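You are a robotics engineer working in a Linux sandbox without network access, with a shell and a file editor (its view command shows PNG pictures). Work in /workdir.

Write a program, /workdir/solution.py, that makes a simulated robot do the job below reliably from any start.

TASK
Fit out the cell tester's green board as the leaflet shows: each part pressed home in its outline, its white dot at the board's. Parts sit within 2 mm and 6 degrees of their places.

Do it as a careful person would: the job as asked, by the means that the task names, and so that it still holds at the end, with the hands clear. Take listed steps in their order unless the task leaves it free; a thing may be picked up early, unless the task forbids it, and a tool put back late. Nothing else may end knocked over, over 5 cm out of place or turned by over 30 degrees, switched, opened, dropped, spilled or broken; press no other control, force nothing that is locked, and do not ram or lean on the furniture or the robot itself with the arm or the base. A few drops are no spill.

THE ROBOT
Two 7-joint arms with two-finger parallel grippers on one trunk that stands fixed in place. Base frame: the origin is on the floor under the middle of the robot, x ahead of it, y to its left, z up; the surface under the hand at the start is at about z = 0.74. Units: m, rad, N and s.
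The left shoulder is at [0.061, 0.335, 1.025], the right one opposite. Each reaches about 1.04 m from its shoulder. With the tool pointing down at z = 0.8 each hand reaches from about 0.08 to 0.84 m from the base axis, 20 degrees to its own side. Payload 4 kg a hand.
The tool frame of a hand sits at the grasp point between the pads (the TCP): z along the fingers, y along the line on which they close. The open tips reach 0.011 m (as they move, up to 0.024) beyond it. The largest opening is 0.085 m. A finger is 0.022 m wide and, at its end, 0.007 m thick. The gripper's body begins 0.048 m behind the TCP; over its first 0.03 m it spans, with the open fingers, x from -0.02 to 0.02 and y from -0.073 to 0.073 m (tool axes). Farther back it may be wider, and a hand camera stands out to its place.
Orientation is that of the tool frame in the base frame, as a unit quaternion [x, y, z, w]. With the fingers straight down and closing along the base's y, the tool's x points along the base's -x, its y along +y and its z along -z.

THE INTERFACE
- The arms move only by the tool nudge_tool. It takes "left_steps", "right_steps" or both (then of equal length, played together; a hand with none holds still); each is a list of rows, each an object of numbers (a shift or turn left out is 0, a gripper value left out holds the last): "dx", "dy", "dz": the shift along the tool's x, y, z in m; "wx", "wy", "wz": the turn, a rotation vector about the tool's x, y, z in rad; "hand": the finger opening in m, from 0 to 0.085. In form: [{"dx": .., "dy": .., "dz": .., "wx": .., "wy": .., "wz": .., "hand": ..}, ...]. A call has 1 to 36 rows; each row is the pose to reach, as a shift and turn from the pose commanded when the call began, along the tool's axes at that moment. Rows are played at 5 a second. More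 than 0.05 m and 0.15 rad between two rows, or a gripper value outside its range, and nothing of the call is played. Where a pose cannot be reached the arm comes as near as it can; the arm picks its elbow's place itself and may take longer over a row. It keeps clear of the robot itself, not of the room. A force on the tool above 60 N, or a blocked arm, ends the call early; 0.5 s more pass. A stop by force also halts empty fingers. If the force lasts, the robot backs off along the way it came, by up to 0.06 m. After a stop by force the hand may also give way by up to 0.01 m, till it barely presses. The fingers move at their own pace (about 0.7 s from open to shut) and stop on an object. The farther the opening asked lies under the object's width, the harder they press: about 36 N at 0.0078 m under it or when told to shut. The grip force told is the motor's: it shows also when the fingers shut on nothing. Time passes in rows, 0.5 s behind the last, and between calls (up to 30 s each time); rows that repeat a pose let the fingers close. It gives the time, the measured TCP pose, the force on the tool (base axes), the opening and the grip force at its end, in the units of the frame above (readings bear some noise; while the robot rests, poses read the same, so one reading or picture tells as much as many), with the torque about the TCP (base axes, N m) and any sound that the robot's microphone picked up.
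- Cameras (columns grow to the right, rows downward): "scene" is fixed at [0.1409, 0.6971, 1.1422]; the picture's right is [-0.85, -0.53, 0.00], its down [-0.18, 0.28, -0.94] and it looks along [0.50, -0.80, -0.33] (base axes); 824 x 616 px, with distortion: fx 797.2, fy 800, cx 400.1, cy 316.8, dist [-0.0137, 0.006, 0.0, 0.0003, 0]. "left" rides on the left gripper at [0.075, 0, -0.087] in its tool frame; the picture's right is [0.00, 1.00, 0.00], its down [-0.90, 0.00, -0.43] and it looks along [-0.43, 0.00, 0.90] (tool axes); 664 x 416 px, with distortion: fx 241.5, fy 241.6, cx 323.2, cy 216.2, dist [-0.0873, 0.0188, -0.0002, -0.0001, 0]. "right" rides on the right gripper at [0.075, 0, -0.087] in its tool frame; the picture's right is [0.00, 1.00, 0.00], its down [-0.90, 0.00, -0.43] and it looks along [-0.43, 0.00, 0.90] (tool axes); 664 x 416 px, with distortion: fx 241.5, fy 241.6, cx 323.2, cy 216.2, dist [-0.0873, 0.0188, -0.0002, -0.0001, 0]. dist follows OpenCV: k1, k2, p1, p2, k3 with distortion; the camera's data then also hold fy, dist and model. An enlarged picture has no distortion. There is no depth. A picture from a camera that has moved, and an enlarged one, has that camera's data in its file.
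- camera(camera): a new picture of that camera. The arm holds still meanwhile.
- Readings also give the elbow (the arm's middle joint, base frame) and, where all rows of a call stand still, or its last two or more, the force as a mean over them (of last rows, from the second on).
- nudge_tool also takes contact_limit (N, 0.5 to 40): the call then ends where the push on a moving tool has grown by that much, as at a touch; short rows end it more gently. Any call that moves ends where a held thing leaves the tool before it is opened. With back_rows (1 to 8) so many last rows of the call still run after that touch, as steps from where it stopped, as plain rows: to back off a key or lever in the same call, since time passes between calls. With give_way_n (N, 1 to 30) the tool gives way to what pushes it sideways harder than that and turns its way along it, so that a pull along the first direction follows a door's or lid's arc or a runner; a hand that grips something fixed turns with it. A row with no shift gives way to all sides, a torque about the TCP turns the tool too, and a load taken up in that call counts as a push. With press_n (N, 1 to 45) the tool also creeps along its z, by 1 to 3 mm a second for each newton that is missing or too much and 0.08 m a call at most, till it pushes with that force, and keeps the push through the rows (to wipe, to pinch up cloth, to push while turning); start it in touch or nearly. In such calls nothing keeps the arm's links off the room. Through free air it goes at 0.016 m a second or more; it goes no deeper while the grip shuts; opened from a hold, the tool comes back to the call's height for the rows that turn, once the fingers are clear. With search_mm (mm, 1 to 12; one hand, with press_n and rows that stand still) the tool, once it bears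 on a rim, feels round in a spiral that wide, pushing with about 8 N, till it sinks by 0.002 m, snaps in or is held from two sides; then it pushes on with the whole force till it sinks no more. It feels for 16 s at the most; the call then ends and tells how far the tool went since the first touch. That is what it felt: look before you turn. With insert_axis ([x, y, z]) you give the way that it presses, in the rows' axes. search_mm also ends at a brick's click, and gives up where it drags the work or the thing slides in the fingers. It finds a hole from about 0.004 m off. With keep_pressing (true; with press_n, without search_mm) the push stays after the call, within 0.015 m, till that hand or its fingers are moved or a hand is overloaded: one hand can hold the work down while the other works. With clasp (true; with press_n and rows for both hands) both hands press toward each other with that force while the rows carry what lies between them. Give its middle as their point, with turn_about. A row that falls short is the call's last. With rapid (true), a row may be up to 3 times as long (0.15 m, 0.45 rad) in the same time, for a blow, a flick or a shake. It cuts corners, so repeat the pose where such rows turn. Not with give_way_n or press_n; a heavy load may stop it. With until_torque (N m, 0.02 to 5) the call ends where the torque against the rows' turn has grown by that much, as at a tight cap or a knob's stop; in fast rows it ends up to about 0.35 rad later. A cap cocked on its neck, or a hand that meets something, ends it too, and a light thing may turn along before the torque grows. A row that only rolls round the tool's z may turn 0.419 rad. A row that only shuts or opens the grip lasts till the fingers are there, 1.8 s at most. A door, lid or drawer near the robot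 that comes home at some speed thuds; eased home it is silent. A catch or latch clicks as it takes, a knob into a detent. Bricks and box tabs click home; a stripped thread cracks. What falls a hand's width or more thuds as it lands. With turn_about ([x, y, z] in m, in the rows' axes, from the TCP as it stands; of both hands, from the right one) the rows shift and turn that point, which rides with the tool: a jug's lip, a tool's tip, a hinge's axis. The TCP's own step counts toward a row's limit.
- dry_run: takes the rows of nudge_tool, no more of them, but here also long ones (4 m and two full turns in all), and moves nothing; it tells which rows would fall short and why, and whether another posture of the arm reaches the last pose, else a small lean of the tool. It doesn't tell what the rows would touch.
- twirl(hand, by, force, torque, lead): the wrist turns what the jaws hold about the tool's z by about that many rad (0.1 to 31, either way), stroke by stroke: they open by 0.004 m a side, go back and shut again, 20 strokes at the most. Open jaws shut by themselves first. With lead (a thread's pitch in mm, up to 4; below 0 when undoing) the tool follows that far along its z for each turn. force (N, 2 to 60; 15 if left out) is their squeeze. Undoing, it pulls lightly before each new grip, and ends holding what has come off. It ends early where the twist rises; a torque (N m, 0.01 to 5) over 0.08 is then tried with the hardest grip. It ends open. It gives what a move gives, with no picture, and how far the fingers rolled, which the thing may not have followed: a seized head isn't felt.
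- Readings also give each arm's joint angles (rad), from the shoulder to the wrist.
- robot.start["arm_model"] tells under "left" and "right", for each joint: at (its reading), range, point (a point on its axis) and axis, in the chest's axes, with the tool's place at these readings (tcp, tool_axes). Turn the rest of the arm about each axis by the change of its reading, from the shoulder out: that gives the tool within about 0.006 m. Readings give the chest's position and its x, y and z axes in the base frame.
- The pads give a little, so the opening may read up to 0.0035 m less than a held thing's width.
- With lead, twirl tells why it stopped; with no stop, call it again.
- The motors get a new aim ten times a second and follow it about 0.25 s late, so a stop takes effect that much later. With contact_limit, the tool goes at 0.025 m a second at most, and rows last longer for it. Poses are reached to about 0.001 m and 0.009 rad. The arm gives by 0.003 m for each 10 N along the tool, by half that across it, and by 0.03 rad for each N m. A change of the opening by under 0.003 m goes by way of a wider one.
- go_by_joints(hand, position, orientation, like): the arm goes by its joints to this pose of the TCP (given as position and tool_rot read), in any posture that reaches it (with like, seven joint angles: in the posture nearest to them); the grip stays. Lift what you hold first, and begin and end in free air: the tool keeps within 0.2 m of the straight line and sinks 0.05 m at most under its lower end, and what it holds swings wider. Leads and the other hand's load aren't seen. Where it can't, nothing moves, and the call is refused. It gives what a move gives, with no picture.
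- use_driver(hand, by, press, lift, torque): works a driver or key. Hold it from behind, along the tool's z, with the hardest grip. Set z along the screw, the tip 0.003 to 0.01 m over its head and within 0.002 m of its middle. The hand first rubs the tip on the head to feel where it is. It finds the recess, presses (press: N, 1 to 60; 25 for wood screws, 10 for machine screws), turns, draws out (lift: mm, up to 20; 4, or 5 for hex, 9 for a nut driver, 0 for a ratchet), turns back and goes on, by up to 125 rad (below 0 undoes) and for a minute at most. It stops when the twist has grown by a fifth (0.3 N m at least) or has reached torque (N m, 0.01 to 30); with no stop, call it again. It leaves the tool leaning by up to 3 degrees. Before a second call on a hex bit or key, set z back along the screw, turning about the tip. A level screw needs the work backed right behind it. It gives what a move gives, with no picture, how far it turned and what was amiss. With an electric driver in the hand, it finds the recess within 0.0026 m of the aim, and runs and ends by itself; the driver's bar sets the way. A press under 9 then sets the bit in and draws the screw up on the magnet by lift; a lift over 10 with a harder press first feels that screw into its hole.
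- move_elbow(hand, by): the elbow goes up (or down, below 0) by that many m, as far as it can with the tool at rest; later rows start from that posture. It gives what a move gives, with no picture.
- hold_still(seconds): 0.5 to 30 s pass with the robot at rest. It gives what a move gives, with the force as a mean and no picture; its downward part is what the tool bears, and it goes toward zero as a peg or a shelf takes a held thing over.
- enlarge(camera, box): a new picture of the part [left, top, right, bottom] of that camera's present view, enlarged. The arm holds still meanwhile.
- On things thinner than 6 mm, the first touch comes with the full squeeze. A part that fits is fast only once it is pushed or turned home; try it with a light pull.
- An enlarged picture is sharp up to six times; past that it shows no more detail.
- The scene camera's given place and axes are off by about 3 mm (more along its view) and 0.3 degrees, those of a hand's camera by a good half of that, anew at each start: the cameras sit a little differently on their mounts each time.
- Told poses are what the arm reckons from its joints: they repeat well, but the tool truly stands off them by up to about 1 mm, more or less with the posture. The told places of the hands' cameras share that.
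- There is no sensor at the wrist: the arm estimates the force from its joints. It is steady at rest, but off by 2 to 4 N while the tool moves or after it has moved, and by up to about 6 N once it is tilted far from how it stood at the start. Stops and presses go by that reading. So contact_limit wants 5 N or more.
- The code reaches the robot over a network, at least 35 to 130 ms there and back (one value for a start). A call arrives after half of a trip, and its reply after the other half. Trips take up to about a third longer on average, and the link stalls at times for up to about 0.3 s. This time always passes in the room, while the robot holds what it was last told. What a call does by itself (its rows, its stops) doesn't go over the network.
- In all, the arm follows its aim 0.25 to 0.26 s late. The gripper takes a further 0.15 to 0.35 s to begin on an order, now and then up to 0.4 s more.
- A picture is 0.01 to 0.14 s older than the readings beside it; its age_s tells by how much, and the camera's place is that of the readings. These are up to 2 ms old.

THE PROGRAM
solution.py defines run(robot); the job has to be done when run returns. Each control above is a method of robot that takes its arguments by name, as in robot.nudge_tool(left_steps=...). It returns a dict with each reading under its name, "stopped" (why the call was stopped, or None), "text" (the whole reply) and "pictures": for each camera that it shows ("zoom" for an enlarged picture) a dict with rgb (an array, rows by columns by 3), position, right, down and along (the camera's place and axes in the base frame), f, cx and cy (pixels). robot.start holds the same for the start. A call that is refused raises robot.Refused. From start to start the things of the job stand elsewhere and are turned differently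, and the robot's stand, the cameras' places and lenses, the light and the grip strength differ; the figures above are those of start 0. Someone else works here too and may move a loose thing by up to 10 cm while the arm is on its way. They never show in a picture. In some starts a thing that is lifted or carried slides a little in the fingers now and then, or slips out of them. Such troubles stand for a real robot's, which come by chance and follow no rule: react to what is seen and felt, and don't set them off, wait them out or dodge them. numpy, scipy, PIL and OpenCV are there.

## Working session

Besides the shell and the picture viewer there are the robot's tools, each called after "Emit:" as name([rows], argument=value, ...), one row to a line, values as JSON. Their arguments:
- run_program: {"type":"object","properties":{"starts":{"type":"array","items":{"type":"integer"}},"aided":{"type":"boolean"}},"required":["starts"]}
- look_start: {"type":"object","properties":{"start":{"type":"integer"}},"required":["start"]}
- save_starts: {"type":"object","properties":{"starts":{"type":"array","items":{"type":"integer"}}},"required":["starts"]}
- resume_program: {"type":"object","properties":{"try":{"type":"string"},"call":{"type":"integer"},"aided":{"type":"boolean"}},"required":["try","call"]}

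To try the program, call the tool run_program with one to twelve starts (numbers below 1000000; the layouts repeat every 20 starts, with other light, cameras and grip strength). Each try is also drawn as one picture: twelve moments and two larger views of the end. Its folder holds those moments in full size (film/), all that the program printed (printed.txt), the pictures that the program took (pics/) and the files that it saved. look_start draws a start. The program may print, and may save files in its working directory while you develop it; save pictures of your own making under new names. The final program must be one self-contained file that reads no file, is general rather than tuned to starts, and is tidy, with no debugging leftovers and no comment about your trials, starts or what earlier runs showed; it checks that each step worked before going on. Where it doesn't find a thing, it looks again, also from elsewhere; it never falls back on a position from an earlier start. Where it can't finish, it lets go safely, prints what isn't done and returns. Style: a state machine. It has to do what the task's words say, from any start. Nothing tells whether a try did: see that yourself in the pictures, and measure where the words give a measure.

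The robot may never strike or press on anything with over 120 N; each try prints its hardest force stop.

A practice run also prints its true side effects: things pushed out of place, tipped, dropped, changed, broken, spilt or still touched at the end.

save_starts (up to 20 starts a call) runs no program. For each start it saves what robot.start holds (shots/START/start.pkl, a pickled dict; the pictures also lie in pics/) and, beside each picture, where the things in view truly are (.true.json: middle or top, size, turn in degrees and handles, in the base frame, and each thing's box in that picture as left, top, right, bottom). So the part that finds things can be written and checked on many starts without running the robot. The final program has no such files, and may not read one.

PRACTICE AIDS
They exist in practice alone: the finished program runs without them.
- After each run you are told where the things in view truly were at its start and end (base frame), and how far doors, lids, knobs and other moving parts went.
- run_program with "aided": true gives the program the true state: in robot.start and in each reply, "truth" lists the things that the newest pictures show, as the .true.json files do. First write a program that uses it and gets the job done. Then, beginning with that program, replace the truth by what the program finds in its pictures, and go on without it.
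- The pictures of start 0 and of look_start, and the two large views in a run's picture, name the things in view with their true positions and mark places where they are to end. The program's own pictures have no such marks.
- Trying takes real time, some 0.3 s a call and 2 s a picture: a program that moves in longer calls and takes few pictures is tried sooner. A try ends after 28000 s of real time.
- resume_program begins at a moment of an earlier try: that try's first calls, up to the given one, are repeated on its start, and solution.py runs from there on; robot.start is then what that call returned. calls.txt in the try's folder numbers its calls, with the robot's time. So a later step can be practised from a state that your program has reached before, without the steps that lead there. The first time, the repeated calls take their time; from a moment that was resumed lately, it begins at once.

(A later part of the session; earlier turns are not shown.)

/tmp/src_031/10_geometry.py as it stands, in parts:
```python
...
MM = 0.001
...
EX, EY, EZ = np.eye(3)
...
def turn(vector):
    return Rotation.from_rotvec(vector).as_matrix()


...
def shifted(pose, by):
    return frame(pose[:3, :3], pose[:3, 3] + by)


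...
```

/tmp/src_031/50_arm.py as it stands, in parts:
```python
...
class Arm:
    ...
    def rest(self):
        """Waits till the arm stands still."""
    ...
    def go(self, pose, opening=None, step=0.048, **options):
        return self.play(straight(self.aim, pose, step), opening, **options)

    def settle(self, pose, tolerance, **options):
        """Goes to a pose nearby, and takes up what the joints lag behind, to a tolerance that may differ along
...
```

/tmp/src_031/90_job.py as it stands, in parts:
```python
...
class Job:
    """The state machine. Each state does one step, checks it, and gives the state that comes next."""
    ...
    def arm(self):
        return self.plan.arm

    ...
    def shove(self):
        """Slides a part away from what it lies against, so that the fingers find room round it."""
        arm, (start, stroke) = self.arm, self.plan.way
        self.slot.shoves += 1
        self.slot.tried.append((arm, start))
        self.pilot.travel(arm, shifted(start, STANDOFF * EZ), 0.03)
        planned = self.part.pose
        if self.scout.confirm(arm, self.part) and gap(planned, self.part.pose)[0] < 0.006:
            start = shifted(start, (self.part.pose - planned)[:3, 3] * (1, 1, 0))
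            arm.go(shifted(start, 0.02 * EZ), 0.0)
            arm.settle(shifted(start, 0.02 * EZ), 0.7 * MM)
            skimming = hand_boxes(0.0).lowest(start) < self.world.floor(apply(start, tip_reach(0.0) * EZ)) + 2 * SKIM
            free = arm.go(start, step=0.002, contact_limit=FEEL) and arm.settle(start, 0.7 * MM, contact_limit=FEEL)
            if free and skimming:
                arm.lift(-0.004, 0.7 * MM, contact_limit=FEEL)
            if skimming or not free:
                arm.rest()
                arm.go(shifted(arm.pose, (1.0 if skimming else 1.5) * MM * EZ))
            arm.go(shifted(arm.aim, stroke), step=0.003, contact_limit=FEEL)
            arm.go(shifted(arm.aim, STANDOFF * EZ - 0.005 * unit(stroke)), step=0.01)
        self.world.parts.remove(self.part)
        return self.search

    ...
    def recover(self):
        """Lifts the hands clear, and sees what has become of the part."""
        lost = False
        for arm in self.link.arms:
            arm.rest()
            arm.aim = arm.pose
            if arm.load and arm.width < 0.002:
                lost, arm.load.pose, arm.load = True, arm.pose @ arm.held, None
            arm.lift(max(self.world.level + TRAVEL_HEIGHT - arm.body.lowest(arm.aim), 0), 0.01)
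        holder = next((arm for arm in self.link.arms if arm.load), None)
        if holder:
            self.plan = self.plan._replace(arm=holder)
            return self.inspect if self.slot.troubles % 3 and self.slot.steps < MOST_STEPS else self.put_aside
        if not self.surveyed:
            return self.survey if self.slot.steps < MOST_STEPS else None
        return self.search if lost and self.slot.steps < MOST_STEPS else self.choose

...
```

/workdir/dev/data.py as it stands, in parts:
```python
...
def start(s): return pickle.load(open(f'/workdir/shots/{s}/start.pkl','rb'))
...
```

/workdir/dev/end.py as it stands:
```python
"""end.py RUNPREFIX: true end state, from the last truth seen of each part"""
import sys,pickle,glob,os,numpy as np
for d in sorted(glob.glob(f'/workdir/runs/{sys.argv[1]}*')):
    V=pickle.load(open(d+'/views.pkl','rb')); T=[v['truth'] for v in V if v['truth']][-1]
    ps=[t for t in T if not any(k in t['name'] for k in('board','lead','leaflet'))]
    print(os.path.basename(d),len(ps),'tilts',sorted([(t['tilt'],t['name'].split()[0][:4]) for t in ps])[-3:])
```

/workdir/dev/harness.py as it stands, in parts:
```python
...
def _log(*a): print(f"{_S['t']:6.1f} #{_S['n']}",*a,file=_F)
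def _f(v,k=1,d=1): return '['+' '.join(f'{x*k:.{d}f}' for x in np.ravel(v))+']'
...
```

```bash
cd /workdir && timeout 100 python3 dev/end.py 031 | cut -c1-200; grep -n "board \[" runs/031_start315/log.txt | awk '{print}' | grep -v "\[-\?0\.[0-9] -\?0\.[0-9] " | head -20; grep -n '!!!' runs/031_start3*/log.txt
```

```text
031_start308 14 tilts [(1, 'rela'), (1, 'rela'), (2, 'radi')]
031_start309 14 tilts [(1, 'rela'), (1, 'rela'), (3, 'char')]
031_start312 14 tilts [(1, 'char'), (1, 'fuse'), (1, 'radi')]
031_start313 14 tilts [(1, 'rela'), (2, 'char'), (2, 'fuse')]
031_start315 14 tilts [(1, 'disp'), (1, 'proc'), (1, 'radi')]
031_start316 14 tilts [(1, 'radi'), (1, 'rela'), (2, 'char')]
runs/031_start309/log.txt:114: 371.2 #264 !!! Trouble the display did not come up
runs/031_start309/log.txt:488:1181.2 #929 !!! Trouble the fuse was not gripped
runs/031_start315/log.txt:204: 566.5 #424 !!! Trouble the card has left the hand
runs/031_start315/log.txt:225: 604.2 #456 !!! Trouble the card has left the hand
runs/031_start315/log.txt:336: 860.3 #675 !!! Trouble the relay has slid off its socket
```

View /workdir/runs/031_start316/film.png

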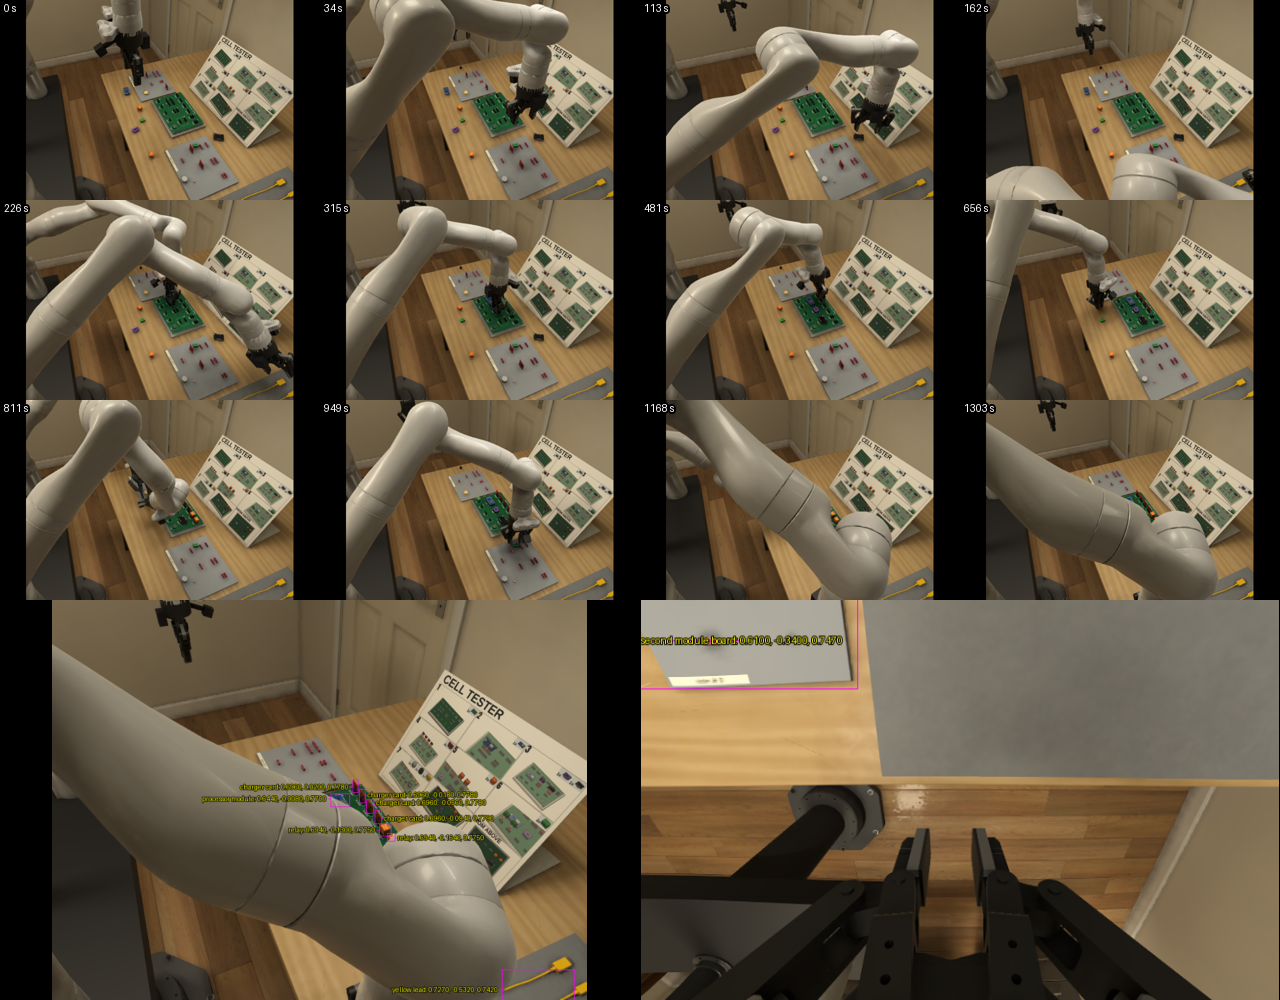

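```bash
cd /workdir && sed -n 185,245p runs/031_start315/log.txt | cut -c1-230; echo ...; sed -n 318,360p runs/031_start315/log.txt | cut -c1-230
```

```text
 526.3 #393     nudge l {} pos [643.4 -17.5 810.9] F [-2.3 2.4 6.9] w 26.0  heard: snap
 527.4 #394     profile 2.1/8 1.9/9 -0.3/7* xy [0.2 0.0] F [-2 2 7]
 528.1 #395     release at [0.0 -0.2 -0.7][0.1 0.1 0.4] F [-0.1 1.8 2.4]
 530.9 #397 VERIFY card4
 534.0 #402     v62 board [0.3 -0.0 0.2][-0.0 -0.1 0.1] 0.87
 534.0 #402     v61 seen card -0.6 tilt 1
 534.0 #402 APPROACH card5
 534.0 #402     plan r Seating 2.7 x15@[0 -4 18] 0.6s
 547.9 #409     v63 sight card ev 277 e 0.79 c 0.96 at [560.8 -273.8 763.6] tilt 1 0.7s
 547.9 #409     now True [560.3 -273.8 762.9] tilt 1 0.81
 547.9 #409 PICK card5
 550.6 #411     settle [0.1 0.0 -0.3] -> [0.0 -0.1 -0.3] 0.3deg 1 calls
 552.4 #412     nudge r {'contact_limit': 9.0} pos [562.5 -273.8 796.8] F [-0.4 -1.9 -0.7] w 40.4  
 554.5 #414     settle [0.5 0.1 0.4] -> [0.5 -0.2 -0.3] 0.3deg 2 calls
 558.4 #417 INSPECT card5
 560.6 #420     v64 hold d [-0.1 0.2 -0.2] [-0.6 0.1 0.1] e 0.77 c 0.93  
 560.6 #420     plan r Seating 3.1 x15@[-0 -3 18] 0.4s
 560.6 #420 ALIGN card5
 564.4 #422     nudge r {} pos [584.8 -208.6 867.6] F [-0.8 0.8 -2.1] w 0.0 stopped in row 12 (right hand): the held thing left the tool; the commanded pose is now the measured one 
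 566.5 #424 !!! Trouble the card has left the hand
 566.5 #424 RECOVER card5
 569.1 #427 SEARCH card5
 576.9 #436     v66 tray [0.3 0.3 0.0] 0.0 > [560.6 -339.8]
 576.9 #436     v66 sight card ev 409 e 0.84 c 0.96 at [532.5 -212.5 742.7] tilt 90 2.5s
 576.9 #436 APPROACH card5
 576.9 #436     plan r Carry 14.6 r90@[-2 2 8] 0.8s
 584.5 #440     v67 tray [0.9 0.8 -0.0] 0.1 > [561.3 -339.1]
 584.5 #440     v67 sight card ev 364 e 0.75 c 0.96 at [532.4 -212.3 743.1] tilt 91 1.9s
 584.5 #440     now True [532.3 -212.3 742.9] tilt 91 0.84
 584.5 #440 PICK card5
 588.9 #442     settle [-0.3 -0.1 -0.4] -> [-0.2 0.0 -0.4] 0.2deg 1 calls
 590.7 #443     nudge r {'contact_limit': 9.0} pos [531.1 -212.9 763.9] F [2.2 0.5 -1.0] w 47.3  
 592.8 #445     settle [0.1 0.3 -0.1] -> [-0.2 -0.3 0.2] 0.3deg 2 calls
 594.6 #446     nudge r {'contact_limit': 6.0} pos [531.3 -213.5 761.7] F [1.4 0.6 3.1] w 47.3  
 598.5 #449 INSPECT card5
 600.6 #452     v68 hold d [0.5 0.5 0.2] [-0.8 0.1 1.0] e 0.75 c 0.91  
 600.6 #452     plan none 0.0s
 600.6 #452 PUT_ASIDE card5
 600.6 #452 SET_DOWN card5
 602.0 #454     nudge r {} pos [532.1 -212.3 814.4] F [0.6 2.4 2.3] w 0.0 stopped in row 1 (right hand): the held thing left the tool; the commanded pose is now the measured one 
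 604.2 #456 !!! Trouble the card has left the hand
 604.2 #456 RECOVER card5
 607.4 #459 SEARCH card5
 614.6 #467     v70 tray [-2.0 -1.0 -0.0] 0.0 > [559.3 -340.1]
 614.6 #467     v70 sight card ev 408 e 0.82 c 0.97 at [612.9 -220.3 745.6] tilt 102 1.5s
 614.6 #467 APPROACH card5
 614.6 #467     plan r Handover 10.8 x105@[0 1 12] > y0@[0 0 4] 1.1s
 622.4 #472     v71 tray [0.2 0.7 0.0] 0.1 > [559.7 -339.5]
 622.4 #472     v71 sight card ev 388 e 0.80 c 0.96 at [613.0 -221.4 743.0] tilt 118 1.5s
 622.4 #472     now True [613.1 -220.3 745.4] tilt 104 0.82
 622.4 #472 PICK card5
 634.6 #483     settle [0.1 -0.4 0.7] -> [-0.1 -0.6 0.5] 0.1deg 10 calls
 636.5 #484     nudge r {'contact_limit': 9.0} pos [613.9 -216.8 767.6] F [-0.3 1.9 -0.4] w 40.0  
 637.6 #485     settle [0.0 -0.4 -0.1] -> [0.0 -0.5 0.0] 0.1deg 1 calls
 639.4 #486     nudge r {'contact_limit': 6.0} pos [613.7 -216.7 763.5] F [0.3 0.9 0.0] w 40.0  
 643.5 #489 INSPECT card5
 645.6 #492     v72 hold d [-0.0 0.1 0.0] [-1.1 0.1 0.7] e 0.72 c 0.76  
 645.6 #492     plan r Handover 8.8 x105@[-0 4 13] > y0@[0 0 4] 0.5s
 645.6 #492 HAND_OVER card5
 651.7 #497     v73 hold d [0.1 -0.0 -0.0] [-1.0 -0.1 -0.7] e 0.77 c 0.98  
 667.8 #508     settle [-0.2 -0.1 0.3] -> [-0.2 0.0 0.3] 0.4deg 1 calls
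...
 824.1 #635     settle [-1.4 1.2 1.7] -> [-0.1 0.1 -0.0] 0.1deg 6 calls
 824.1 #635 ENTER relay7
 825.5 #636     nudge l {'contact_limit': 6.0} pos [644.7 -124.4 808.3] F [-1.1 0.3 4.0] w 15.6  
 826.2 #637     nudge l {} pos [644.7 -124.4 808.2] F [-0.5 -0.3 5.8] w 15.6  
 827.0 #638     nudge l {} pos [644.8 -124.4 808.2] F [-0.6 0.1 6.5] w 15.6  
 827.8 #639     nudge l {} pos [645.0 -124.5 808.2] F [-1.3 0.9 8.0] w 15.6  
 828.5 #640     nudge l {} pos [645.2 -124.6 808.1] F [-1.5 1.4 8.5] w 15.6  
 829.3 #641     nudge l {} pos [645.2 -124.8 808.1] F [-0.7 2.0 9.4] w 15.6  
 830.1 #642     nudge l {} pos [645.2 -124.8 808.1] F [-0.7 0.4 9.4] w 15.6  
 830.8 #643     nudge l {} pos [645.2 -124.9 808.1] F [-0.9 0.7 10.8] w 15.6  
 831.6 #644     nudge l {} pos [645.3 -125.0 808.4] F [-2.1 0.7 11.4] w 15.6  
 832.4 #645     nudge l {} pos [645.2 -125.2 808.3] F [-1.4 1.4 12.8] w 15.6  
 833.1 #646     nudge l {} pos [645.3 -125.4 808.3] F [-1.5 2.1 14.9] w 15.6  
 835.3 #648     profile 6.9/4 6.8/6 6.8/6 6.8/8 6.7/8 6.8/9 6.8/9 6.8/11 7.1/11 7.0/13 7.0/15 xy [0.9 -1.4] F [-1 2 15]
 836.3 #649     nudge l {} pos [645.7 -125.1 808.4] F [0.1 0.3 -1.4] w 15.6  
 840.5 #650     nudge l {'press_n': 10.0, 'search_mm': 3.0} pos [647.3 -125.8 802.9] F [0.7 -0.3 0.5] w 15.6 stopped in row 3 (left hand): it sank and bears again, or is held from two sides; the commanded pose is now the measured 
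 841.6 #651 PRESS relay7
 860.3 #675     profile 1.5/0 1.4/2 1.4/3 1.4/4 1.3/6 1.3/6 1.3/6 1.3/7 1.3/9 1.3/10 1.2/11 1.2/12 1.0/13 1.0/14 1.0/15 1.0/15 0.9/18 0.9/19 0.9/19 0.9/20 0.9/22 0.9/22 0.8/23 0.8/24 xy [3.1 -2.5] F [-4 3 24]
 860.3 #675 !!! Trouble the relay has slid off its socket
 860.3 #675 RECOVER relay7
 863.9 #678 INSPECT relay7
 865.0 #680     v90 hold d [-0.1 -0.1 -0.0] [0.3 0.1 -0.1] e 0.87 c 0.92  
 865.0 #680     plan l Seating 0.5 y15@[1 0 8] 0.0s
 865.0 #680 ALIGN relay7
 866.2 #681     nudge l {} pos [644.2 -122.9 802.4] F [-0.6 0.7 11.2] w 15.6  heard: snap
 871.2 #685     nudge l {} pos [641.6 -124.2 816.0] F [0.2 -0.7 -2.0] w 15.6  heard: pop
 876.3 #691     v91 hold d [-0.7 0.1 1.0] [-0.2 -0.0 0.2] e 0.94 c 0.93  free
 876.3 #692     v92 board [0.1 -3.6 0.1][-0.0 0.1 -1.3] 0.78
 888.5 #699     settle [5.6 -0.9 1.9] -> [0.1 -0.2 0.2] 0.4deg 7 calls
 888.5 #700     v93 hold d [-0.0 0.2 0.0] [-0.6 0.0 -0.4] e 0.95 c 0.94  
 888.5 #701     v94 board [0.1 0.5 -0.3][0.2 -0.1 -0.0] 0.81
 888.5 #701     settle [-0.3 -0.2 0.2] -> [-0.3 -0.2 0.2] 0.2deg 0 calls
 888.5 #701 ENTER relay7
 890.9 #702     nudge l {'contact_limit': 6.0} pos [639.2 -124.2 807.5] F [1.3 -1.9 2.0] w 15.6  
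 891.7 #703     nudge l {} pos [639.2 -124.2 807.5] F [1.5 -1.4 2.4] w 15.6  
 892.5 #704     nudge l {} pos [639.2 -124.2 807.2] F [1.8 -1.2 3.3] w 15.6  
 893.2 #705     nudge l {} pos [639.1 -124.1 807.0] F [1.0 -0.9 3.7] w 15.6  
 894.0 #706     nudge l {} pos [639.1 -124.1 806.2] F [1.3 -1.3 5.0] w 15.6  
 894.8 #707     nudge l {} pos [639.1 -124.1 806.0] F [1.1 -0.8 5.1] w 15.6  
 895.6 #708     nudge l {} pos [639.3 -124.0 805.5] F [1.1 -0.7 6.4] w 15.6  
 896.3 #709     nudge l {} pos [639.3 -124.0 805.1] F [0.8 -0.1 7.6] w 15.6  
 897.1 #710     nudge l {} pos [639.1 -124.3 805.3] F [1.0 0.1 8.1] w 15.6  
 897.9 #711     nudge l {} pos [639.2 -124.1 802.5] F [0.8 0.4 5.4] w 15.6  heard: snap
```

```bash
cd /workdir && sed -n 100,135p runs/031_start309/log.txt | cut -c1-250; echo ...; sed -n 472,500p runs/031_start309/log.txt | cut -c1-230
```

```text
 340.1 #241 PRESS radio1
 340.9 #242     release at [-0.3 0.4 0.8][0.1 0.3 -0.2] F [4.1 1.2 2.6]
 343.6 #244 VERIFY radio1
 348.7 #250     v47 board [-0.1 0.1 -0.3][0.1 0.0 -0.0] 0.81
 348.7 #250     v46 seen radio 0.5 tilt 0
 348.7 #250 APPROACH display2
 348.7 #250     plan r Seating 0.1 x0@[0 0 -2] 0.2s
 356.4 #255     v48 sight display ev 829 e 0.85 c 1.00 at [424.4 -132.0 746.4] tilt 1 2.6s
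 356.4 #255     now True [424.4 -131.7 746.9] tilt 1 0.87
 356.4 #255 PICK display2
 362.3 #258     settle [-0.0 -0.1 -0.7] -> [0.4 0.2 -0.4] 0.3deg 2 calls
 364.1 #259     nudge r {'contact_limit': 9.0} pos [424.3 -132.3 767.8] F [0.3 0.6 1.0] w 56.1  
 366.2 #261     settle [-0.1 -0.3 0.1] -> [-0.2 -0.2 0.4] 0.2deg 2 calls
 370.2 #263     nudge r {} pos [424.0 -132.3 780.4] F [0.0 0.3 -0.6] w 0.0 stopped in row 4 (right hand): the held thing left the tool; the commanded pose is now the measured one 
 371.2 #264 !!! Trouble the display did not come up
 371.2 #264 RECOVER display2
 375.1 #267 SEARCH display2
 382.2 #275     v50 sight display ev 743 e 0.88 c 0.90 at [410.4 -132.1 747.1] tilt 2 1.1s
 382.2 #275 APPROACH display2
 382.2 #275     plan r Seating 0.1 x0@[0 0 -2] 0.2s
 386.2 #278     v51 sight display ev 817 e 0.85 c 1.00 at [410.5 -131.8 746.1] tilt 1 1.2s
 386.2 #278     now True [410.5 -131.5 746.8] tilt 1 0.88
 386.2 #278 PICK display2
 396.0 #287     settle [0.4 -0.4 1.0] -> [-0.7 0.1 0.1] 0.2deg 8 calls
 397.9 #288     nudge r {'contact_limit': 9.0} pos [410.2 -131.7 766.9] F [1.1 0.1 0.8] w 56.1  
 400.1 #290     settle [-0.2 -0.0 -0.8] -> [-0.0 -0.0 -0.5] 0.6deg 2 calls
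 404.5 #293 INSPECT display2
 406.7 #296     v52 hold d [-0.4 -0.1 -0.1] [0.7 0.3 -0.2] e 0.82 c 0.97  
 406.7 #296     plan r Seating 0.1 x1@[0 0 -2] 0.0s
 406.7 #296 ALIGN display2
 412.9 #300     v53 hold d [0.0 0.0 -0.1] [0.0 -0.0 0.0] e 0.81 c 0.85  
 412.9 #301     v54 board [0.1 -0.1 0.1][-0.0 -0.0 0.1] 0.82
 425.5 #312     settle [0.3 1.1 4.1] -> [-0.5 -0.2 -0.8] 0.2deg 11 calls
 425.5 #313     v55 hold d [0.0 0.0 -0.0] [0.0 0.0 0.0] e 0.82 c 0.84  
 425.5 #314     v56 board [-0.1 -0.1 -0.1][-0.1 -0.0 -0.1] 0.82
 432.5 #320     settle [-0.3 -0.3 -0.6] -> [-0.0 -0.0 0.6] 0.4deg 6 calls
...
1142.3 #908     v128 board [0.5 -0.3 -0.2][-0.0 -0.0 -0.0] 0.78
1142.3 #908     v127 seen buzzer 0.4 tilt 0
1142.3 #908 APPROACH fuse13
1142.3 #908     plan r Seating 8.2 x30@[-0 -7 4] 0.8s
1162.4 #916     v129 tray [-0.8 1.6 0.0] 0.1 > [557.2 299.1]
1162.4 #916     v129 sight fuse ev 241 e 0.88 c 0.95 at [464.8 197.8 747.8] tilt 87 1.7s
1162.4 #916     now True [464.2 198.1 749.4] tilt 87 0.88
1162.4 #916     plan r Seating 10.6 x30@[-0 -7 6] 1.2s
1168.4 #920     v130 tray [-0.3 -0.1 0.0] 0.0 > [557.0 299.0]
1168.4 #920     v130 sight fuse ev 251 e 0.93 c 0.98 at [464.7 197.6 747.7] tilt 87 1.0s
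1168.4 #920     now True [463.9 198.1 749.3] tilt 87 0.93
1168.4 #920 PICK fuse13
1172.5 #923     settle [0.2 0.4 -0.1] -> [0.4 0.2 -0.2] 0.2deg 2 calls
1174.2 #924     nudge r {'contact_limit': 9.0} pos [444.8 209.9 770.5] F [-0.1 1.2 -0.5] w 32.9  
1175.3 #925     settle [-0.3 -0.2 0.5] -> [-0.3 -0.1 0.6] 0.2deg 1 calls
1177.0 #926     nudge r {'contact_limit': 6.0} pos [444.6 210.6 767.0] F [-0.7 0.1 1.5] w 32.9  
1181.2 #929 !!! Trouble the fuse was not gripped
1181.2 #929 RECOVER fuse13
1185.6 #933 APPROACH fuse13
1185.6 #933     plan r Handover 10.9 x75@[-0 -1 -7] > x15@[0 -5 9] 1.7s
1191.2 #937     v131 tray [8.6 3.6 -0.0] 0.2 > [565.3 303.0]
1191.2 #937     v131 sight fuse ev 6 e 0.30 c 0.69 at [473.9 202.9 751.5] tilt 59 1.0s
1191.2 #937     now False [463.9 198.1 749.3] tilt 87 0.30
1191.2 #937 SEARCH fuse13
1234.7 #977     board [599.8 30.3 761.0][-0.0 -0.0 -90.1] trays 2 cal [np.True_, np.True_] 32s
1271.2 #981     v145 sight fuse ev 128 e 0.37 c 1.00 at [794.6 -410.6 752.5] tilt 83 1.0s
1275.2 #985     v146 sight fuse ev 123 e 0.41 c 0.94 at [794.9 -454.5 752.2] tilt 86 1.0s
1306.3 #1019     board [599.9 30.8 760.7][-0.0 0.0 -90.3] trays 2 cal [np.True_, np.True_] 28s
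1340.1 #1023     v159 tray [-0.2 0.1 0.0] 0.1 > [564.5 303.3]
```

```bash
cd /workdir && sed -n 305,319p runs/031_start315/log.txt | cut -c1-200; sed -n 674,686p runs/031_start315/calls.txt | cut -c1-250; echo; sed -n 500,530p runs/031_start309/log.txt | cut -c1-200
```

```text
 790.1 #607     v86 tray [0.3 0.3 0.0] 0.1 > [559.9 200.4]
 790.1 #607     v86 sight relay ev 250 e 0.94 c 0.93 at [585.8 306.6 756.8] tilt 1 2.4s
 790.1 #607     now True [585.4 306.8 757.4] tilt 1 0.96
 790.1 #607 PICK relay7
 797.3 #612     settle [0.3 0.2 0.6] -> [0.4 0.1 -0.1] 0.5deg 4 calls
 799.1 #613     nudge l {'contact_limit': 9.0} pos [579.9 309.7 782.6] F [-0.3 0.2 0.0] w 30.0  
 801.2 #615     settle [-0.4 -0.5 -0.4] -> [-0.5 -0.2 -0.3] 0.6deg 2 calls
 805.3 #618 INSPECT relay7
 807.4 #621     v87 hold d [-0.3 0.4 -0.1] [0.6 0.0 -0.4] e 0.75 c 0.92  
 807.4 #621     plan l Seating 0.4 y15@[-0 -0 6] 0.0s
 807.4 #621 ALIGN relay7
 817.7 #628     v88 hold d [1.3 -0.5 1.0] [-0.8 0.1 0.2] e 0.87 c 0.92  
 817.7 #629     v89 board [-0.0 -0.3 -0.1][-0.0 -0.1 0.1] 0.80
 824.1 #635     settle [-1.4 1.2 1.7] -> [-0.1 0.1 -0.0] 0.1deg 6 calls
 824.1 #635 ENTER relay7
674 859.2 s nudge_tool
675 860.3 s hold_still
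676 862.1 s nudge_tool
677 863.1 s hold_still
678 863.9 s nudge_tool
679 865.0 s hold_still
680 865.0 s enlarge
681 866.2 s nudge_tool
682 867.3 s hold_still
683 868.5 s nudge_tool
684 869.5 s hold_still
685 871.2 s nudge_tool
686 872.3 s hold_still

1340.1 #1023     v159 tray [-0.2 0.1 0.0] 0.1 > [564.5 303.3]
1340.1 #1023     v159 sight fuse ev 222 e 0.94 c 0.98 at [485.5 202.1 746.7] tilt 88 0.9s
1340.1 #1023 APPROACH fuse13
1340.1 #1023     plan l Handover 9.2 x90@[0 -2 -7] > x0@[0 0 7] 1.7s
1347.9 #1028     v160 tray [-0.3 0.2 0.0] 0.1 > [564.4 303.4]
1347.9 #1028     v160 sight fuse ev 253 e 0.92 c 0.97 at [485.3 202.3 748.1] tilt 85 1.1s
1347.9 #1028     now True [485.1 202.6 747.6] tilt 85 0.94
1347.9 #1028     plan r Handover 11.1 x75@[0 1 -7] > x15@[0 5 9] 1.5s
1363.7 #1037     v161 tray [-0.7 0.3 0.0] 0.1 > [563.9 303.7]
1363.7 #1037     v161 sight fuse ev 238 e 0.91 c 1.00 at [485.1 202.2 747.8] tilt 87 0.9s
1363.7 #1037     now True [485.1 202.1 747.8] tilt 87 0.94
1363.7 #1037 PICK fuse13
1367.8 #1040     settle [0.1 0.6 1.3] -> [-0.2 0.6 0.2] 0.4deg 2 calls
1369.7 #1041     nudge r {'contact_limit': 9.0} pos [488.1 197.0 772.6] F [-1.1 0.5 0.9] w 32.9  
1370.8 #1042     settle [-0.1 -0.6 0.2] -> [-0.2 -0.4 -0.0] 0.4deg 1 calls
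1372.6 #1043     nudge r {'contact_limit': 6.0} pos [488.0 197.5 770.4] F [-2.0 -0.9 4.4] w 32.9  
1376.5 #1046 INSPECT fuse13
1377.5 #1048     v162 hold d [0.1 0.0 -0.1] [0.0 -0.2 -0.2] e 0.79 c 1.00  
1377.5 #1048     plan r Handover 7.9 x75@[0 0 -7] > x15@[0 5 9] 0.5s
1377.5 #1048 HAND_OVER fuse13
1383.3 #1052     v163 hold d [0.0 -0.0 0.0] [0.0 -0.1 -0.1] e 0.88 c 1.00  
1396.0 #1061     settle [-0.4 0.3 -0.2] -> [-0.4 0.2 -0.2] 0.4deg 1 calls
1397.8 #1062     nudge l {'contact_limit': 9.0} pos [485.2 95.3 834.9] F [-0.5 1.3 -0.2] w 29.5  
1399.6 #1064     nudge l {'contact_limit': 9.0} pos [485.4 95.3 834.1] F [0.5 2.2 -0.7] w 29.5  
1400.7 #1065     settle [0.0 -0.2 0.9] -> [0.2 -0.1 -0.0] 0.4deg 3 calls
1405.0 #1068 INSPECT fuse13
1406.1 #1070     v165 hold d [-0.6 0.0 0.8] [0.2 3.2 -0.2] e 0.92 c 0.36  free
1406.1 #1070     plan l Seating 1.8 x18@[0 4 9] 0.0s
1406.1 #1070 ALIGN fuse13
1418.9 #1077     v166 hold d [0.1 0.0 0.0] [-0.0 -0.1 -0.2] e 0.83 c 0.70  
1418.9 #1078     v167 board [-0.1 0.4 0.2][0.1 -0.0 -0.0] 0.88
```

```bash
cd /workdir && cat src/50_arm.py src/75_pilot.py
```

```text
# ---------------------------------------------------------------- the arms

DOWN = np.diag([-1.0, 1.0, -1.0])
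WIDE = 0.085
PAD_HALF_WIDTH = 11 * MM


def tip_reach(opening):
    """How far the finger tips stand beyond the TCP at this opening."""
    return math.sqrt(0.0575 ** 2 - (opening / 2 - 0.0057) ** 2) - 0.033


@functools.lru_cache(maxsize=512)
def hand_boxes(opening, spare=0.0):
    """The boxes that fill a hand as it opens by so much more, in its tool frame; the first four are the fingers."""
    inner, outer, tip = opening / 2 / MM, (opening + spare) / 2 / MM, tip_reach(opening) / MM
    parts = [((-11, inner, tip - 37.5), (11, outer + 6.9, tip)),
             ((-7, inner + 6.9, tip - 45), (7, outer + 13.8, tip - 6.5)),
             ((-14, inner, tip - 62), (14, outer + 24, tip - 38)),
             ((-20, inner - 2, -60), (20, min(outer + 45, 75), tip - 47))]
    sides = [np.array(part) * (1, side, 1) for part in parts for side in (-1, 1)]
    return Boxes.between(*sides, ((-20, -75, -100), (20, 75, -48)), ((-40, -45, -140), (40, 45, -62)),
                         ((-62, -22, -125), (-30, 22, -70)), ((-48, -48, -200), (90, 48, -135)),
                         ((-48, -48, -360), (48, 48, -200)), ((55, -24, -120), (102, 24, -78)))


def pad_shape(opening):
    """The edges of the two pads that a hand's own camera sees."""
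    w, tip = opening / 2 / MM, tip_reach(opening) / MM
    shape, heel = Shape(), tip - 37.5
    for side in (-1, 1):
        inward = -side * EY
        lines = (11, w, EX, inward), (11, w + 1.55, EX, EX), (11, w + 6.6, EX, -inward), (-11, w, -EX, inward)
        for x, y, a, b in lines:
            shape.add_edge(shape.along((x, side * y, tip - 36), (x, side * y, tip - 6)), EZ, a, b)
        shape.add_edge(shape.along((6, side * (w + 0.5), tip - 5), (6, side * (w + 6.2), tip - 5)), EY, EX, EZ, 5)
        shape.add_edge(shape.along((11, side * (w + 2), heel), (11, side * (w + 6.2), heel)), EY, EX, -EZ)
        shape.add_edge(shape.along((-6, side * w, tip), (5, side * w, tip)), EX, EZ, inward)
    return shape


def tool_axes(yaw, lean=(0, 0, 0)):
    return turn(lean) @ turn(yaw * EZ) @ DOWN


def leans(angle):
    return [turn(bearing * DEG * EZ) @ EX * angle * DEG for bearing in range(0, 360, 45)]


SLIGHT_LEANS = [np.zeros(3), *leans(20)]


def lean_and_yaw(axes):
    lean = swing(-EZ, axes[:, 2])
    upright = turn(-lean) @ axes @ DOWN
    return lean, math.atan2(upright[1, 0], upright[0, 0])


def wrapped(angle):
    return (angle + math.pi) % (2 * math.pi) - math.pi


def straight(start, end, step=0.048, angle=0.14):
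    """Poses along the straight way between two poses, without the first."""
    shift, spin = end[:3, 3] - start[:3, 3], turn_vector(end[:3, :3] @ start[:3, :3].T)
    count = max(1, math.ceil(max(np.linalg.norm(shift) / step, np.linalg.norm(spin) / angle)))
    return [frame(turn(spin * k / count) @ start[:3, :3], start[:3, 3] + shift * k / count)
            for k in range(1, count + 1)]


def back(pose, distance):
    """A pose drawn back along the tool's axis."""
    return pose @ frame(None, -distance * EZ)


class Trouble(Exception):
    """A step did not work out."""


class Unreachable(Trouble):
    """A pose cannot be reached; the arms stand in free air."""


Posture = collections.namedtuple("Posture", "stretch slant bend roll last")


class Arm:
    """One arm with its hand and camera. Poses are those of the TCP as the arm tells them.

    load is the part in the hand, if any. Its pose in the tool frame was reckoned as taken when the
    fingers closed, and has last been seen as held.
    """

    def __init__(self, link, name):
        self.link, self.name = link, name
        self.side = 1 if name == "left" else -1
        self.aim = self.pose
        self.lens = link.robot.start["pictures"][name]
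        self.camera = inverse(self.pose) @ View(self.lens).pose
        self.calibrated = self.resting = False
        self.gain = 1.0
        self.load = self.held = self.taken = None
        model = link.robot.start["arm_model"][name]
        joints = np.array(model["point"])
        chest = frame(np.transpose(link.readings["chest axes"]), link.readings["chest position"])
        self.shoulder = apply(chest, [*joints[0, :2], joints[1, 2]])
        self.upper, self.lower = (np.linalg.norm(joints[k + 2] - joints[k]) for k in (1, 3))
        self.wrist = np.linalg.norm(model["tcp"] - joints[5])

    def reading(self, key):
        return self.link.readings[f"{self.name}_{key}"]

    @property
    def pose(self):
        return frame(Rotation.from_quat(self.reading("tool_rot")).as_matrix(), self.reading("position"))

    @property
    def width(self):
        return self.reading("gripper_width")

    @property
    def force(self):
        return np.array(self.reading("wrist_force"))

    @property
    def shape(self):
        return hand_boxes(round(max(self.width, 0.0), 4))

    @property
    def body(self):
        """The boxes of the hand and of what it holds."""
        return self.shape + self.load.kind.boxes.at(self.held) if self.load else self.shape

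    @property
    def eye(self):
        return apply(self.pose, self.camera[:3, 3])

    @property
    def downward(self):
        """Straight down, in the tool's axes."""
        return list(-self.aim[2, :3])

    def posture(self, poses):
        """With the elbow up: the arm's stretch, the upper arm's slant, the wrist's bend and roll, and the last
        joint's angle."""
        def dot(a, b):
            return (a * b).sum(-1, keepdims=True)

        x, y, z, place = np.moveaxis(np.asarray(poses)[..., :3, :], -1, 0)
        line = place - self.wrist * z - self.shoulder
        stretch = np.sqrt(dot(line, line))
        line = line / stretch
        up = unit(EZ - line[..., 2:] * line)
        cosine = np.clip((self.lower ** 2 + stretch ** 2 - self.upper ** 2) / (2 * self.lower * stretch), -1, 1)
        sine = np.sqrt(1 - cosine ** 2)
        forearm, below = cosine * line - sine * up, -sine * line - cosine * up
        elbow = stretch * line - self.lower * forearm
        angles = (np.arctan2(dot(elbow, unit(line * (1, 1, 0))), elbow[..., 2:]),
                  np.arccos(np.clip(dot(forearm, z), -1, 1)),
                  np.arctan2(dot(np.cross(below, z), forearm), dot(below, z)),
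                  self.side * np.arctan2(-dot(forearm, y), dot(forearm, x)))
        return Posture(*(value[..., 0] for value in (stretch, *angles)))

    def strain(self, poses):
        """How awkward poses are: 0 for an easy one, infinite for one out of reach."""
        stretch, slant, bend, roll, last = self.posture(poses)
        spare = self.upper + self.lower - stretch
        excesses = ((0.04 - spare) / 0.03, (0.3 - slant) / 0.1, (bend - 1.75) / 0.2, (0.55 - bend) / 0.25,
                    abs(roll) - 1.4, (abs(last) - 2.5) / 0.4)
        possible = (spare > 0.008) & (stretch > 0.27) & (bend > 0.2) & (bend < 1.97) & (abs(roll) < 2.3)
        return np.where(possible, (np.maximum(excesses, 0) ** 2).sum(0), np.inf)

    def within_reach(self, pose, spare=0.02):
        """A pose, pulled level toward the shoulder as far as the arm's length demands."""
        line = back(pose, self.wrist)[:3, 3] - self.shoulder
        radius = math.sqrt(max((self.upper + self.lower - spare) ** 2 - line[2] ** 2, 0.01))
        return shifted(pose, -max(math.hypot(*line[:2]) - radius, 0) * unit(line * (1, 1, 0)))

    def rows(self, poses, opening=None):
        rows, before = [], np.zeros(3)
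        for step in inverse(self.aim) @ np.array(poses):
            spin = turn_vector(step[:3, :3])
            spins = (spin + 2 * math.pi * k * unit(spin) for k in (0, -1, 1))
            before = min(spins, key=lambda way: np.linalg.norm(way - before))
            row = dict(zip(("dx", "dy", "dz", "wx", "wy", "wz"), map(float, (*step[:3, 3], *before))))
            rows.append(row if opening is None else dict(row, hand=float(np.clip(opening, 0, WIDE))))
        return rows

    def would_reach(self, poses):
        """Asks the robot whether the arm can follow these poses."""
        stride = math.ceil(len(poses) / 34)
        try:
            reply = self.link.robot.dry_run(**{f"{self.name}_steps": self.rows(poses[::-1][::stride][::-1])})
        except self.link.robot.Refused:
            return False
        return "would fall short" not in reply["text"]

    def play(self, poses, opening=None, **options):
        """Follows poses that lie one row apart. Tells whether the last one was reached unhindered."""
        while poses:
            count = len(list(itertools.takewhile(lambda pose: gap(self.aim, pose)[1] < 2.9, poses[:36])))
            batch, poses = poses[:count], poses[count:]
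            reply = self.link.call("nudge_tool", **{f"{self.name}_steps": self.rows(batch, opening)}, **options)
            self.resting, self.aim = False, batch[-1]
            if reply["stopped"] or "out of reach" in reply["text"] or "press_n" in options:
                self.rest()
                self.aim = self.pose
                off, askew = gap(self.aim, batch[-1])
                if reply["stopped"] or off > 0.006 or askew > 0.05:
                    return False
        return True

    def rest(self):
        """Waits till the arm stands still."""
        for _ in range(0 if self.resting else 8):
            before = self.pose
            self.link.call("hold_still", seconds=0.5)
            if gap(before, self.pose)[0] < 0.3 * MM:
                break
        self.resting = True

    def go(self, pose, opening=None, step=0.048, **options):
        return self.play(straight(self.aim, pose, step), opening, **options)

    def settle(self, pose, tolerance, **options):
        """Goes to a pose nearby, and takes up what the joints lag behind, to a tolerance that may differ along
        x, y and z. Tells whether nothing hindered it."""
        for slack in (1, 1, 1, 1.2, 1.4, 1.7, 2):
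            self.rest()
            self.aim = self.pose
            off = np.linalg.norm((self.aim - pose)[:3, 3] / tolerance)
            if max(off, gap(self.aim, pose)[1] / (20 * np.min(tolerance))) < slack:
                break
            if not self.go(pose, step=0.01, **options):
                return False
        return True

    def lift(self, height, step=0.02, **options):
        return self.go(shifted(self.aim, height * EZ), step=step, **options)

    def grip(self, opening):
        self.play([self.aim] * 2, opening)

    def pixel(self, points):
        """Where points appear in this hand's plain picture."""
        local = apply(inverse(self.pose @ self.camera), points)
        flat = local[..., :2] / np.maximum(local[..., 2:], 1e-3)
        r2 = np.minimum((flat ** 2).sum(-1, keepdims=True), 4)
        k1, k2 = self.lens.get("dist", (0, 0))[:2]
        return flat * (1 + k1 * r2 + k2 * r2 ** 2) * self.lens["f"] + (self.lens["cx"], self.lens["cy"])

    def look(self, point, radius):
        """An enlarged picture that shows about this much round a point."""
        self.rest()
        size = np.array(self.lens["rgb"].shape[1::-1])
        distance = np.linalg.norm(point - self.eye)
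        half = np.clip(self.lens["f"] * radius / distance / size[1], 1 / 12, 1 / 2) * size
        centre = np.clip(self.pixel(point), half, size - half)
        box = [int(round(value)) for value in (*(centre - half), *(centre + half))]
        picture = self.link.call("enlarge", camera=self.name, box=box)["pictures"]["zoom"]
        other = self.link.other(self)
        cover = self.shape[:6].at(self.pose) + other.shape.at(other.pose)
        return View(picture, self.pose @ self.camera, cover.grown(0.2 * MM), self.gain)

    def calibrate(self):
        """Finds out how the camera really sits, from where it sees the hand's own pads."""
        view = self.look(apply(self.pose, (0.011, 0, 0.003)), 0.03)
        view.cover = Boxes()
        pads, hold = pad_shape(self.width), stiffness(0.003, 0.004, self.pose[:3, :3])
        steps = itertools.product((-2, 2), (-2.5, 0, 2.5), (-3, 0, 3))
        starts = [self.pose @ frame(None, np.array(step) * MM) for step in steps]
        fits = [fit(pads, start, [view], CLOSING_IN, hold, self.pose) for start in starts]
        seen = max(fits, key=lambda pose: edge_share(pads, pose, [view]))
        self.calibrated = edge_share(pads, seen, [view]) > 0.7
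        if self.calibrated:
            self.camera = inverse(seen) @ view.pose


class Link:
    """The robot, with its newest readings."""

    def __init__(self, robot):
        self.robot = robot
        self.readings = dict(robot.start)
        self.snaps = 0
        self.arms = [Arm(self, "left"), Arm(self, "right")]

    def call(self, control, **arguments):
        reply = getattr(self.robot, control)(**arguments)
        self.readings.update(reply)
        self.snaps += "snap" in reply["text"].partition("heard")[2]
        return reply

    def other(self, arm):
        return self.arms[arm is self.arms[0]]


def plain_view(picture):
    """A camera's plain picture, freed of its distortion."""
    f, cx, cy = picture["f"], picture["cx"], picture["cy"]
    lens, ideal = (np.array([[f, 0, cx], [0, fy, cy], [0, 0, 1.0]]) for fy in (picture.get("fy", f), f))
    rgb = cv2.undistort(picture["rgb"], lens, np.array(picture.get("dist", [0.0] * 5)), None, ideal)
    return View(dict(picture, rgb=rgb))


# ---------------------------------------------------------------- moving through free air

TRAVEL_HEIGHT = 0.08


def sweep(start, end, turns):
    """Poses from one pose to another, along which place, lean and yaw change evenly."""
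    (lean, yaw), (end_lean, end_yaw) = lean_and_yaw(start[:3, :3]), lean_and_yaw(end[:3, :3])
    spin, tilt, shift = wrapped(end_yaw - yaw) + 2 * math.pi * turns, end_lean - lean, end[:3, 3] - start[:3, 3]
    count = max(3, math.ceil(max(np.linalg.norm(shift) / 0.04, (abs(spin) + np.linalg.norm(tilt)) / 0.135)))
    return np.array([frame(tool_axes(yaw + spin * t, lean + tilt * t), start[:3, 3] + shift * t)
                     for t in np.linspace(0, 1, count + 1)])


def through(poses):
    """The rows that lead through some poses, from the first."""
    return [row for start, end in zip(poses, poses[1:]) for row in straight(start, end)]


class Pilot:
    """Takes the arms from pose to pose, over the low things and round the tall ones."""

    DETOURS = np.array([(0, 0, 0), (-0.04, 0, 0.04), (-0.09, 0, 0.06), (-0.16, 0, 0.1), (0.07, 0, 0.05)])

    def __init__(self, link, world):
        self.link, self.world = link, world

    def tall_things(self, arm):
        other = self.link.other(arm)
        return self.world.leaflet + other.body.at(other.pose)

    def ways(self, arm, goal):
        """Ways to a pose at the height for travel, the best first."""
        body, tall, found = arm.body, self.tall_things(arm), []
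        wanted = min(body.room([arm.aim, goal], tall, 0.03).min(), 0.03)
        for turns, detour in itertools.product((0, -1, 1), self.DETOURS):
            way = sweep(arm.aim, goal, turns)
            way[:, :3, 3] += np.sin(np.linspace(0, math.pi, len(way)))[:, None] * detour
            way[:, 2, 3] += np.maximum(self.world.level + TRAVEL_HEIGHT - body.lowest(way), 0)
            way = np.array([arm.within_reach(pose, 0.008) for pose in way])
            last = np.unwrap(arm.posture(way).last)
            last += 2 * math.pi * round((arm.reading("joint angles")[6] - last[0]) / (2 * math.pi))
            if abs(last[-1]) > 3.6:
                continue
            room = body.room(way, tall, 0.03).min()
            if room > min(wanted - 0.003, 0.008):
                cost = 0.02 * len(way) + 5 * np.linalg.norm(detour) + 100 * max(wanted - room, 0)
                cost += 30 * bool(arm.load) * max(self.world.board[0, 3] - 0.16 - way[:, 0, 3].min(), 0)
                found.append((cost + np.minimum(arm.strain(way), 10).mean() + 4 * max(abs(last[-1]) - 2.6, 0), way))
        return [way for _, way in sorted(found, key=lambda entry: entry[0])]

    def fly(self, arm, goal, opening=None):
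        """Goes to a pose by the best way that the arm can follow; tells whether there was one."""
        rows = straight(arm.aim, goal)
        if len(rows) > 2 or arm.body.room(rows, self.world.obstacles() + self.tall_things(arm)).min() < 0.004:
            ways = (through([arm.aim, way[0], *way, way[-1], goal]) for way in self.ways(arm, goal)[:5])
            rows = next((rows for rows in ways if arm.would_reach(rows)), None)
            if rows is None:
                return False
        if not arm.play(rows, opening):
            if arm.load and arm.width < 0.002:
                raise Trouble(f"the {arm.load.kind.name} has left the hand")
            raise Trouble(f"the {arm.name} arm was held up")
        return True

    def parking(self, arm, yaw):
        return frame(tool_axes(yaw), (0.42, arm.side * 0.56, self.world.level + 0.2))

    def park(self, arm):
        """Takes an arm to its own side, out of the other's way; tells whether it got there."""
        if np.linalg.norm(arm.pose[:3, 3] - self.parking(arm, 0)[:3, 3]) < 0.03:
            return True
        yaw = np.clip(arm.side * lean_and_yaw(arm.aim[:3, :3])[1] % (2 * math.pi), 1.5, 4.5)
        yaws = yaw if abs(arm.posture(arm.aim).last) < 2 else math.pi, 1.5, 4.5
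        return any(self.fly(arm, self.parking(arm, arm.side * yaw)) for yaw in yaws)

    def unwind(self, arm):
        """Brings an arm back to an easy posture, by its joints."""
        if not self.park(arm):
            return
        like = [*self.link.robot.start[f"{arm.name}_joint angles"][:6], 0.0]
        orientation = Rotation.from_matrix(tool_axes(math.pi)).as_quat().tolist()
        for shift in ((0, 0, 0.03), (-0.1, 0, 0.08), (0.08, 0, 0.08)):
            with contextlib.suppress(self.link.robot.Refused):
                place = (arm.pose[:3, 3] + shift).tolist()
                self.link.call("go_by_joints", hand=arm.name, position=place, orientation=orientation, like=like)
                arm.aim, arm.resting = arm.pose, False
                return

    def travel(self, arm, goal, opening=None, alone=True):
        """Goes to a pose; unless the two hands are to meet, the other arm makes room first."""
        other = self.link.other(arm)
        if alone and min(arm.side * (pose[1, 3] - other.pose[1, 3]) for pose in (arm.aim, goal)) < 0.4:
            self.park(other)
        flipped = arm.reading("joint angles")[1] < 0 and not arm.load
        if flipped or not self.fly(arm, goal, opening):
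            self.unwind(arm)
            if not self.fly(arm, goal, opening):
                raise Unreachable(f"the {arm.name} arm finds no way")
        arm.settle(goal, 0.002)

    def showing(self, arm):
        """A pose in which an arm turns the underside of what it holds toward the other arm."""
        world, tools, costs = self.world, [], []
        for bearing, rise, spin in itertools.product((-25, 0, 25), (-30, -15, 0, 15), range(0, 360, 30)):
            facing_way = turn(bearing * DEG * EZ) @ turn(arm.side * rise * DEG * EX) @ (arm.side * EY)
            axes = axes_along(facing_way) @ turn(spin * DEG * EZ)
            for ahead, height in itertools.product((0.11, 0.15), (0.11, 0.15)):
                place = world.board[0, 3] - ahead, arm.side * 0.03, world.level + height
                tools.append(frame(axes, place) @ inverse(arm.held))
                costs.append(0.07 * rise + 8 * (height + ahead))
        tools = np.array(tools)
        lean = np.arccos(np.clip(-tools[:, 2, 2], -1, 1))
        costs = costs + arm.strain(tools) + (lean / 1.3) ** 2 + abs(tools[:, 2, 1])
        costs[arm.body.room(tools, world.obstacles(), 0.02) < 0.015] = np.inf
        if not np.isfinite(costs).any():
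            raise Trouble("there is no way to show the part")
        return tools[costs.argmin()]

    def vantage(self, point, distance, wish, beside=None):
        """An arm and a pose from which its camera sees a point; wish prices the lines of sight.

        An arm that is given as beside stays where it is.
        """
        found, obstacles = [], self.world.obstacles()
        hand = beside.shape.at(beside.pose) if beside else Boxes()
        others, tall = obstacles[obstacles.distances(point)[0] > 0.008] + hand, self.world.leaflet + hand
        tilts = SLIGHT_LEANS + leans(40) + (leans(55) if beside else [])
        for arm in [self.link.other(beside)] if beside else self.link.arms:
            axes = [tool_axes(yaw * DEG, lean) for yaw in range(0, 360, 30) for lean in tilts]
            axes = np.array([arm.aim[:3, :3], *axes])
            for sight in (turn(-angle * DEG * EY) @ EZ for angle in (4, 22)):
                poses = np.array([frame(a, point - a @ (arm.camera[:3, 3] + distance * sight)) for a in axes])
                turning = angles_between(axes, arm.aim[:3, :3])
                cost = wish(axes @ sight) + arm.strain(poses) + 0.25 * turning + 0.5 * (1 + axes[:, 2, 2])
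                cost += np.linalg.norm(poses[:, :3, 3] - arm.aim[:3, 3], axis=1)
                cost += 8 * np.maximum(-0.05 - arm.side * poses[:, 1, 3], 0)
                cost[arm.body.room(poses, tall, 0.03) < 0.02] = np.inf
                for k in np.argsort(cost)[:40]:
                    hidden = others.hide(point[None], apply(poses[k], arm.camera[:3, 3]))[0]
                    found.append((cost[k] + 20 * hidden, arm, poses[k]))
        for cost, arm, pose in sorted(found, key=lambda entry: entry[0]):
            if np.isfinite(cost) and arm.body.room(pose, obstacles, 0.02)[0] > 0.015:
                return arm, pose
        raise Unreachable("there is no place to look from")
```

```bash
cd /workdir && python3 - <<'E'
p='src/90_job.py'
s=open(p).read()
a='''            arm.rest()
            arm.aim = arm.pose
            if arm.load and arm.width < 0.002:
'''
b='''            arm.rest()
            arm.go(arm.pose)
            if arm.load and arm.width < 0.002:
'''
assert a in s
s=s.replace(a,b)
s=s.replace('"""Lifts the hands clear, and sees what has become of the part."""','"""Takes off any push, lifts the hands clear, and sees what has become of the part."""')
open(p,'w').write(s)
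E
cat >> dev/harness.py <<'E'

def _skew(mm):
    en=Job.enter; seen=set()
    @functools.wraps(en)
    def w(self):
        k=self.world.slots.index(self.slot)
        if k not in seen:
            seen.add(k); rng=np.random.default_rng(int(self.link.robot.start['pictures']['scene']['rgb'].sum())+k)
            d=turn(rng.uniform(0,6.28)*EZ)@EX*mm*MM*rng.uniform(0.6,1.2); _log('!!! SKEW',_f(d,1e3))
            self.arm.settle(shifted(self.arm.pose,d),0.4*MM)
        return en(self)
    Job.enter=w
E
grep -n "aim = \|aim, .* = " src/*.py | cut -c1-160; dev/build.sh "_LIMIT=3300; _skew(2.5)"
```

```text
src/50_arm.py:97:        self.aim = self.pose
src/50_arm.py:204:            self.resting, self.aim = False, batch[-1]
src/50_arm.py:207:                self.aim = self.pose
src/50_arm.py:230:            self.aim = self.pose
src/75_pilot.py:87:                arm.aim, arm.resting = arm.pose, False
src/80_scout.py:184:            aim = view.on_level(view.project(point)[0], max(self.world.floor(point) + 0.009, self.world.level + 0.012))
3017 solution.py
```

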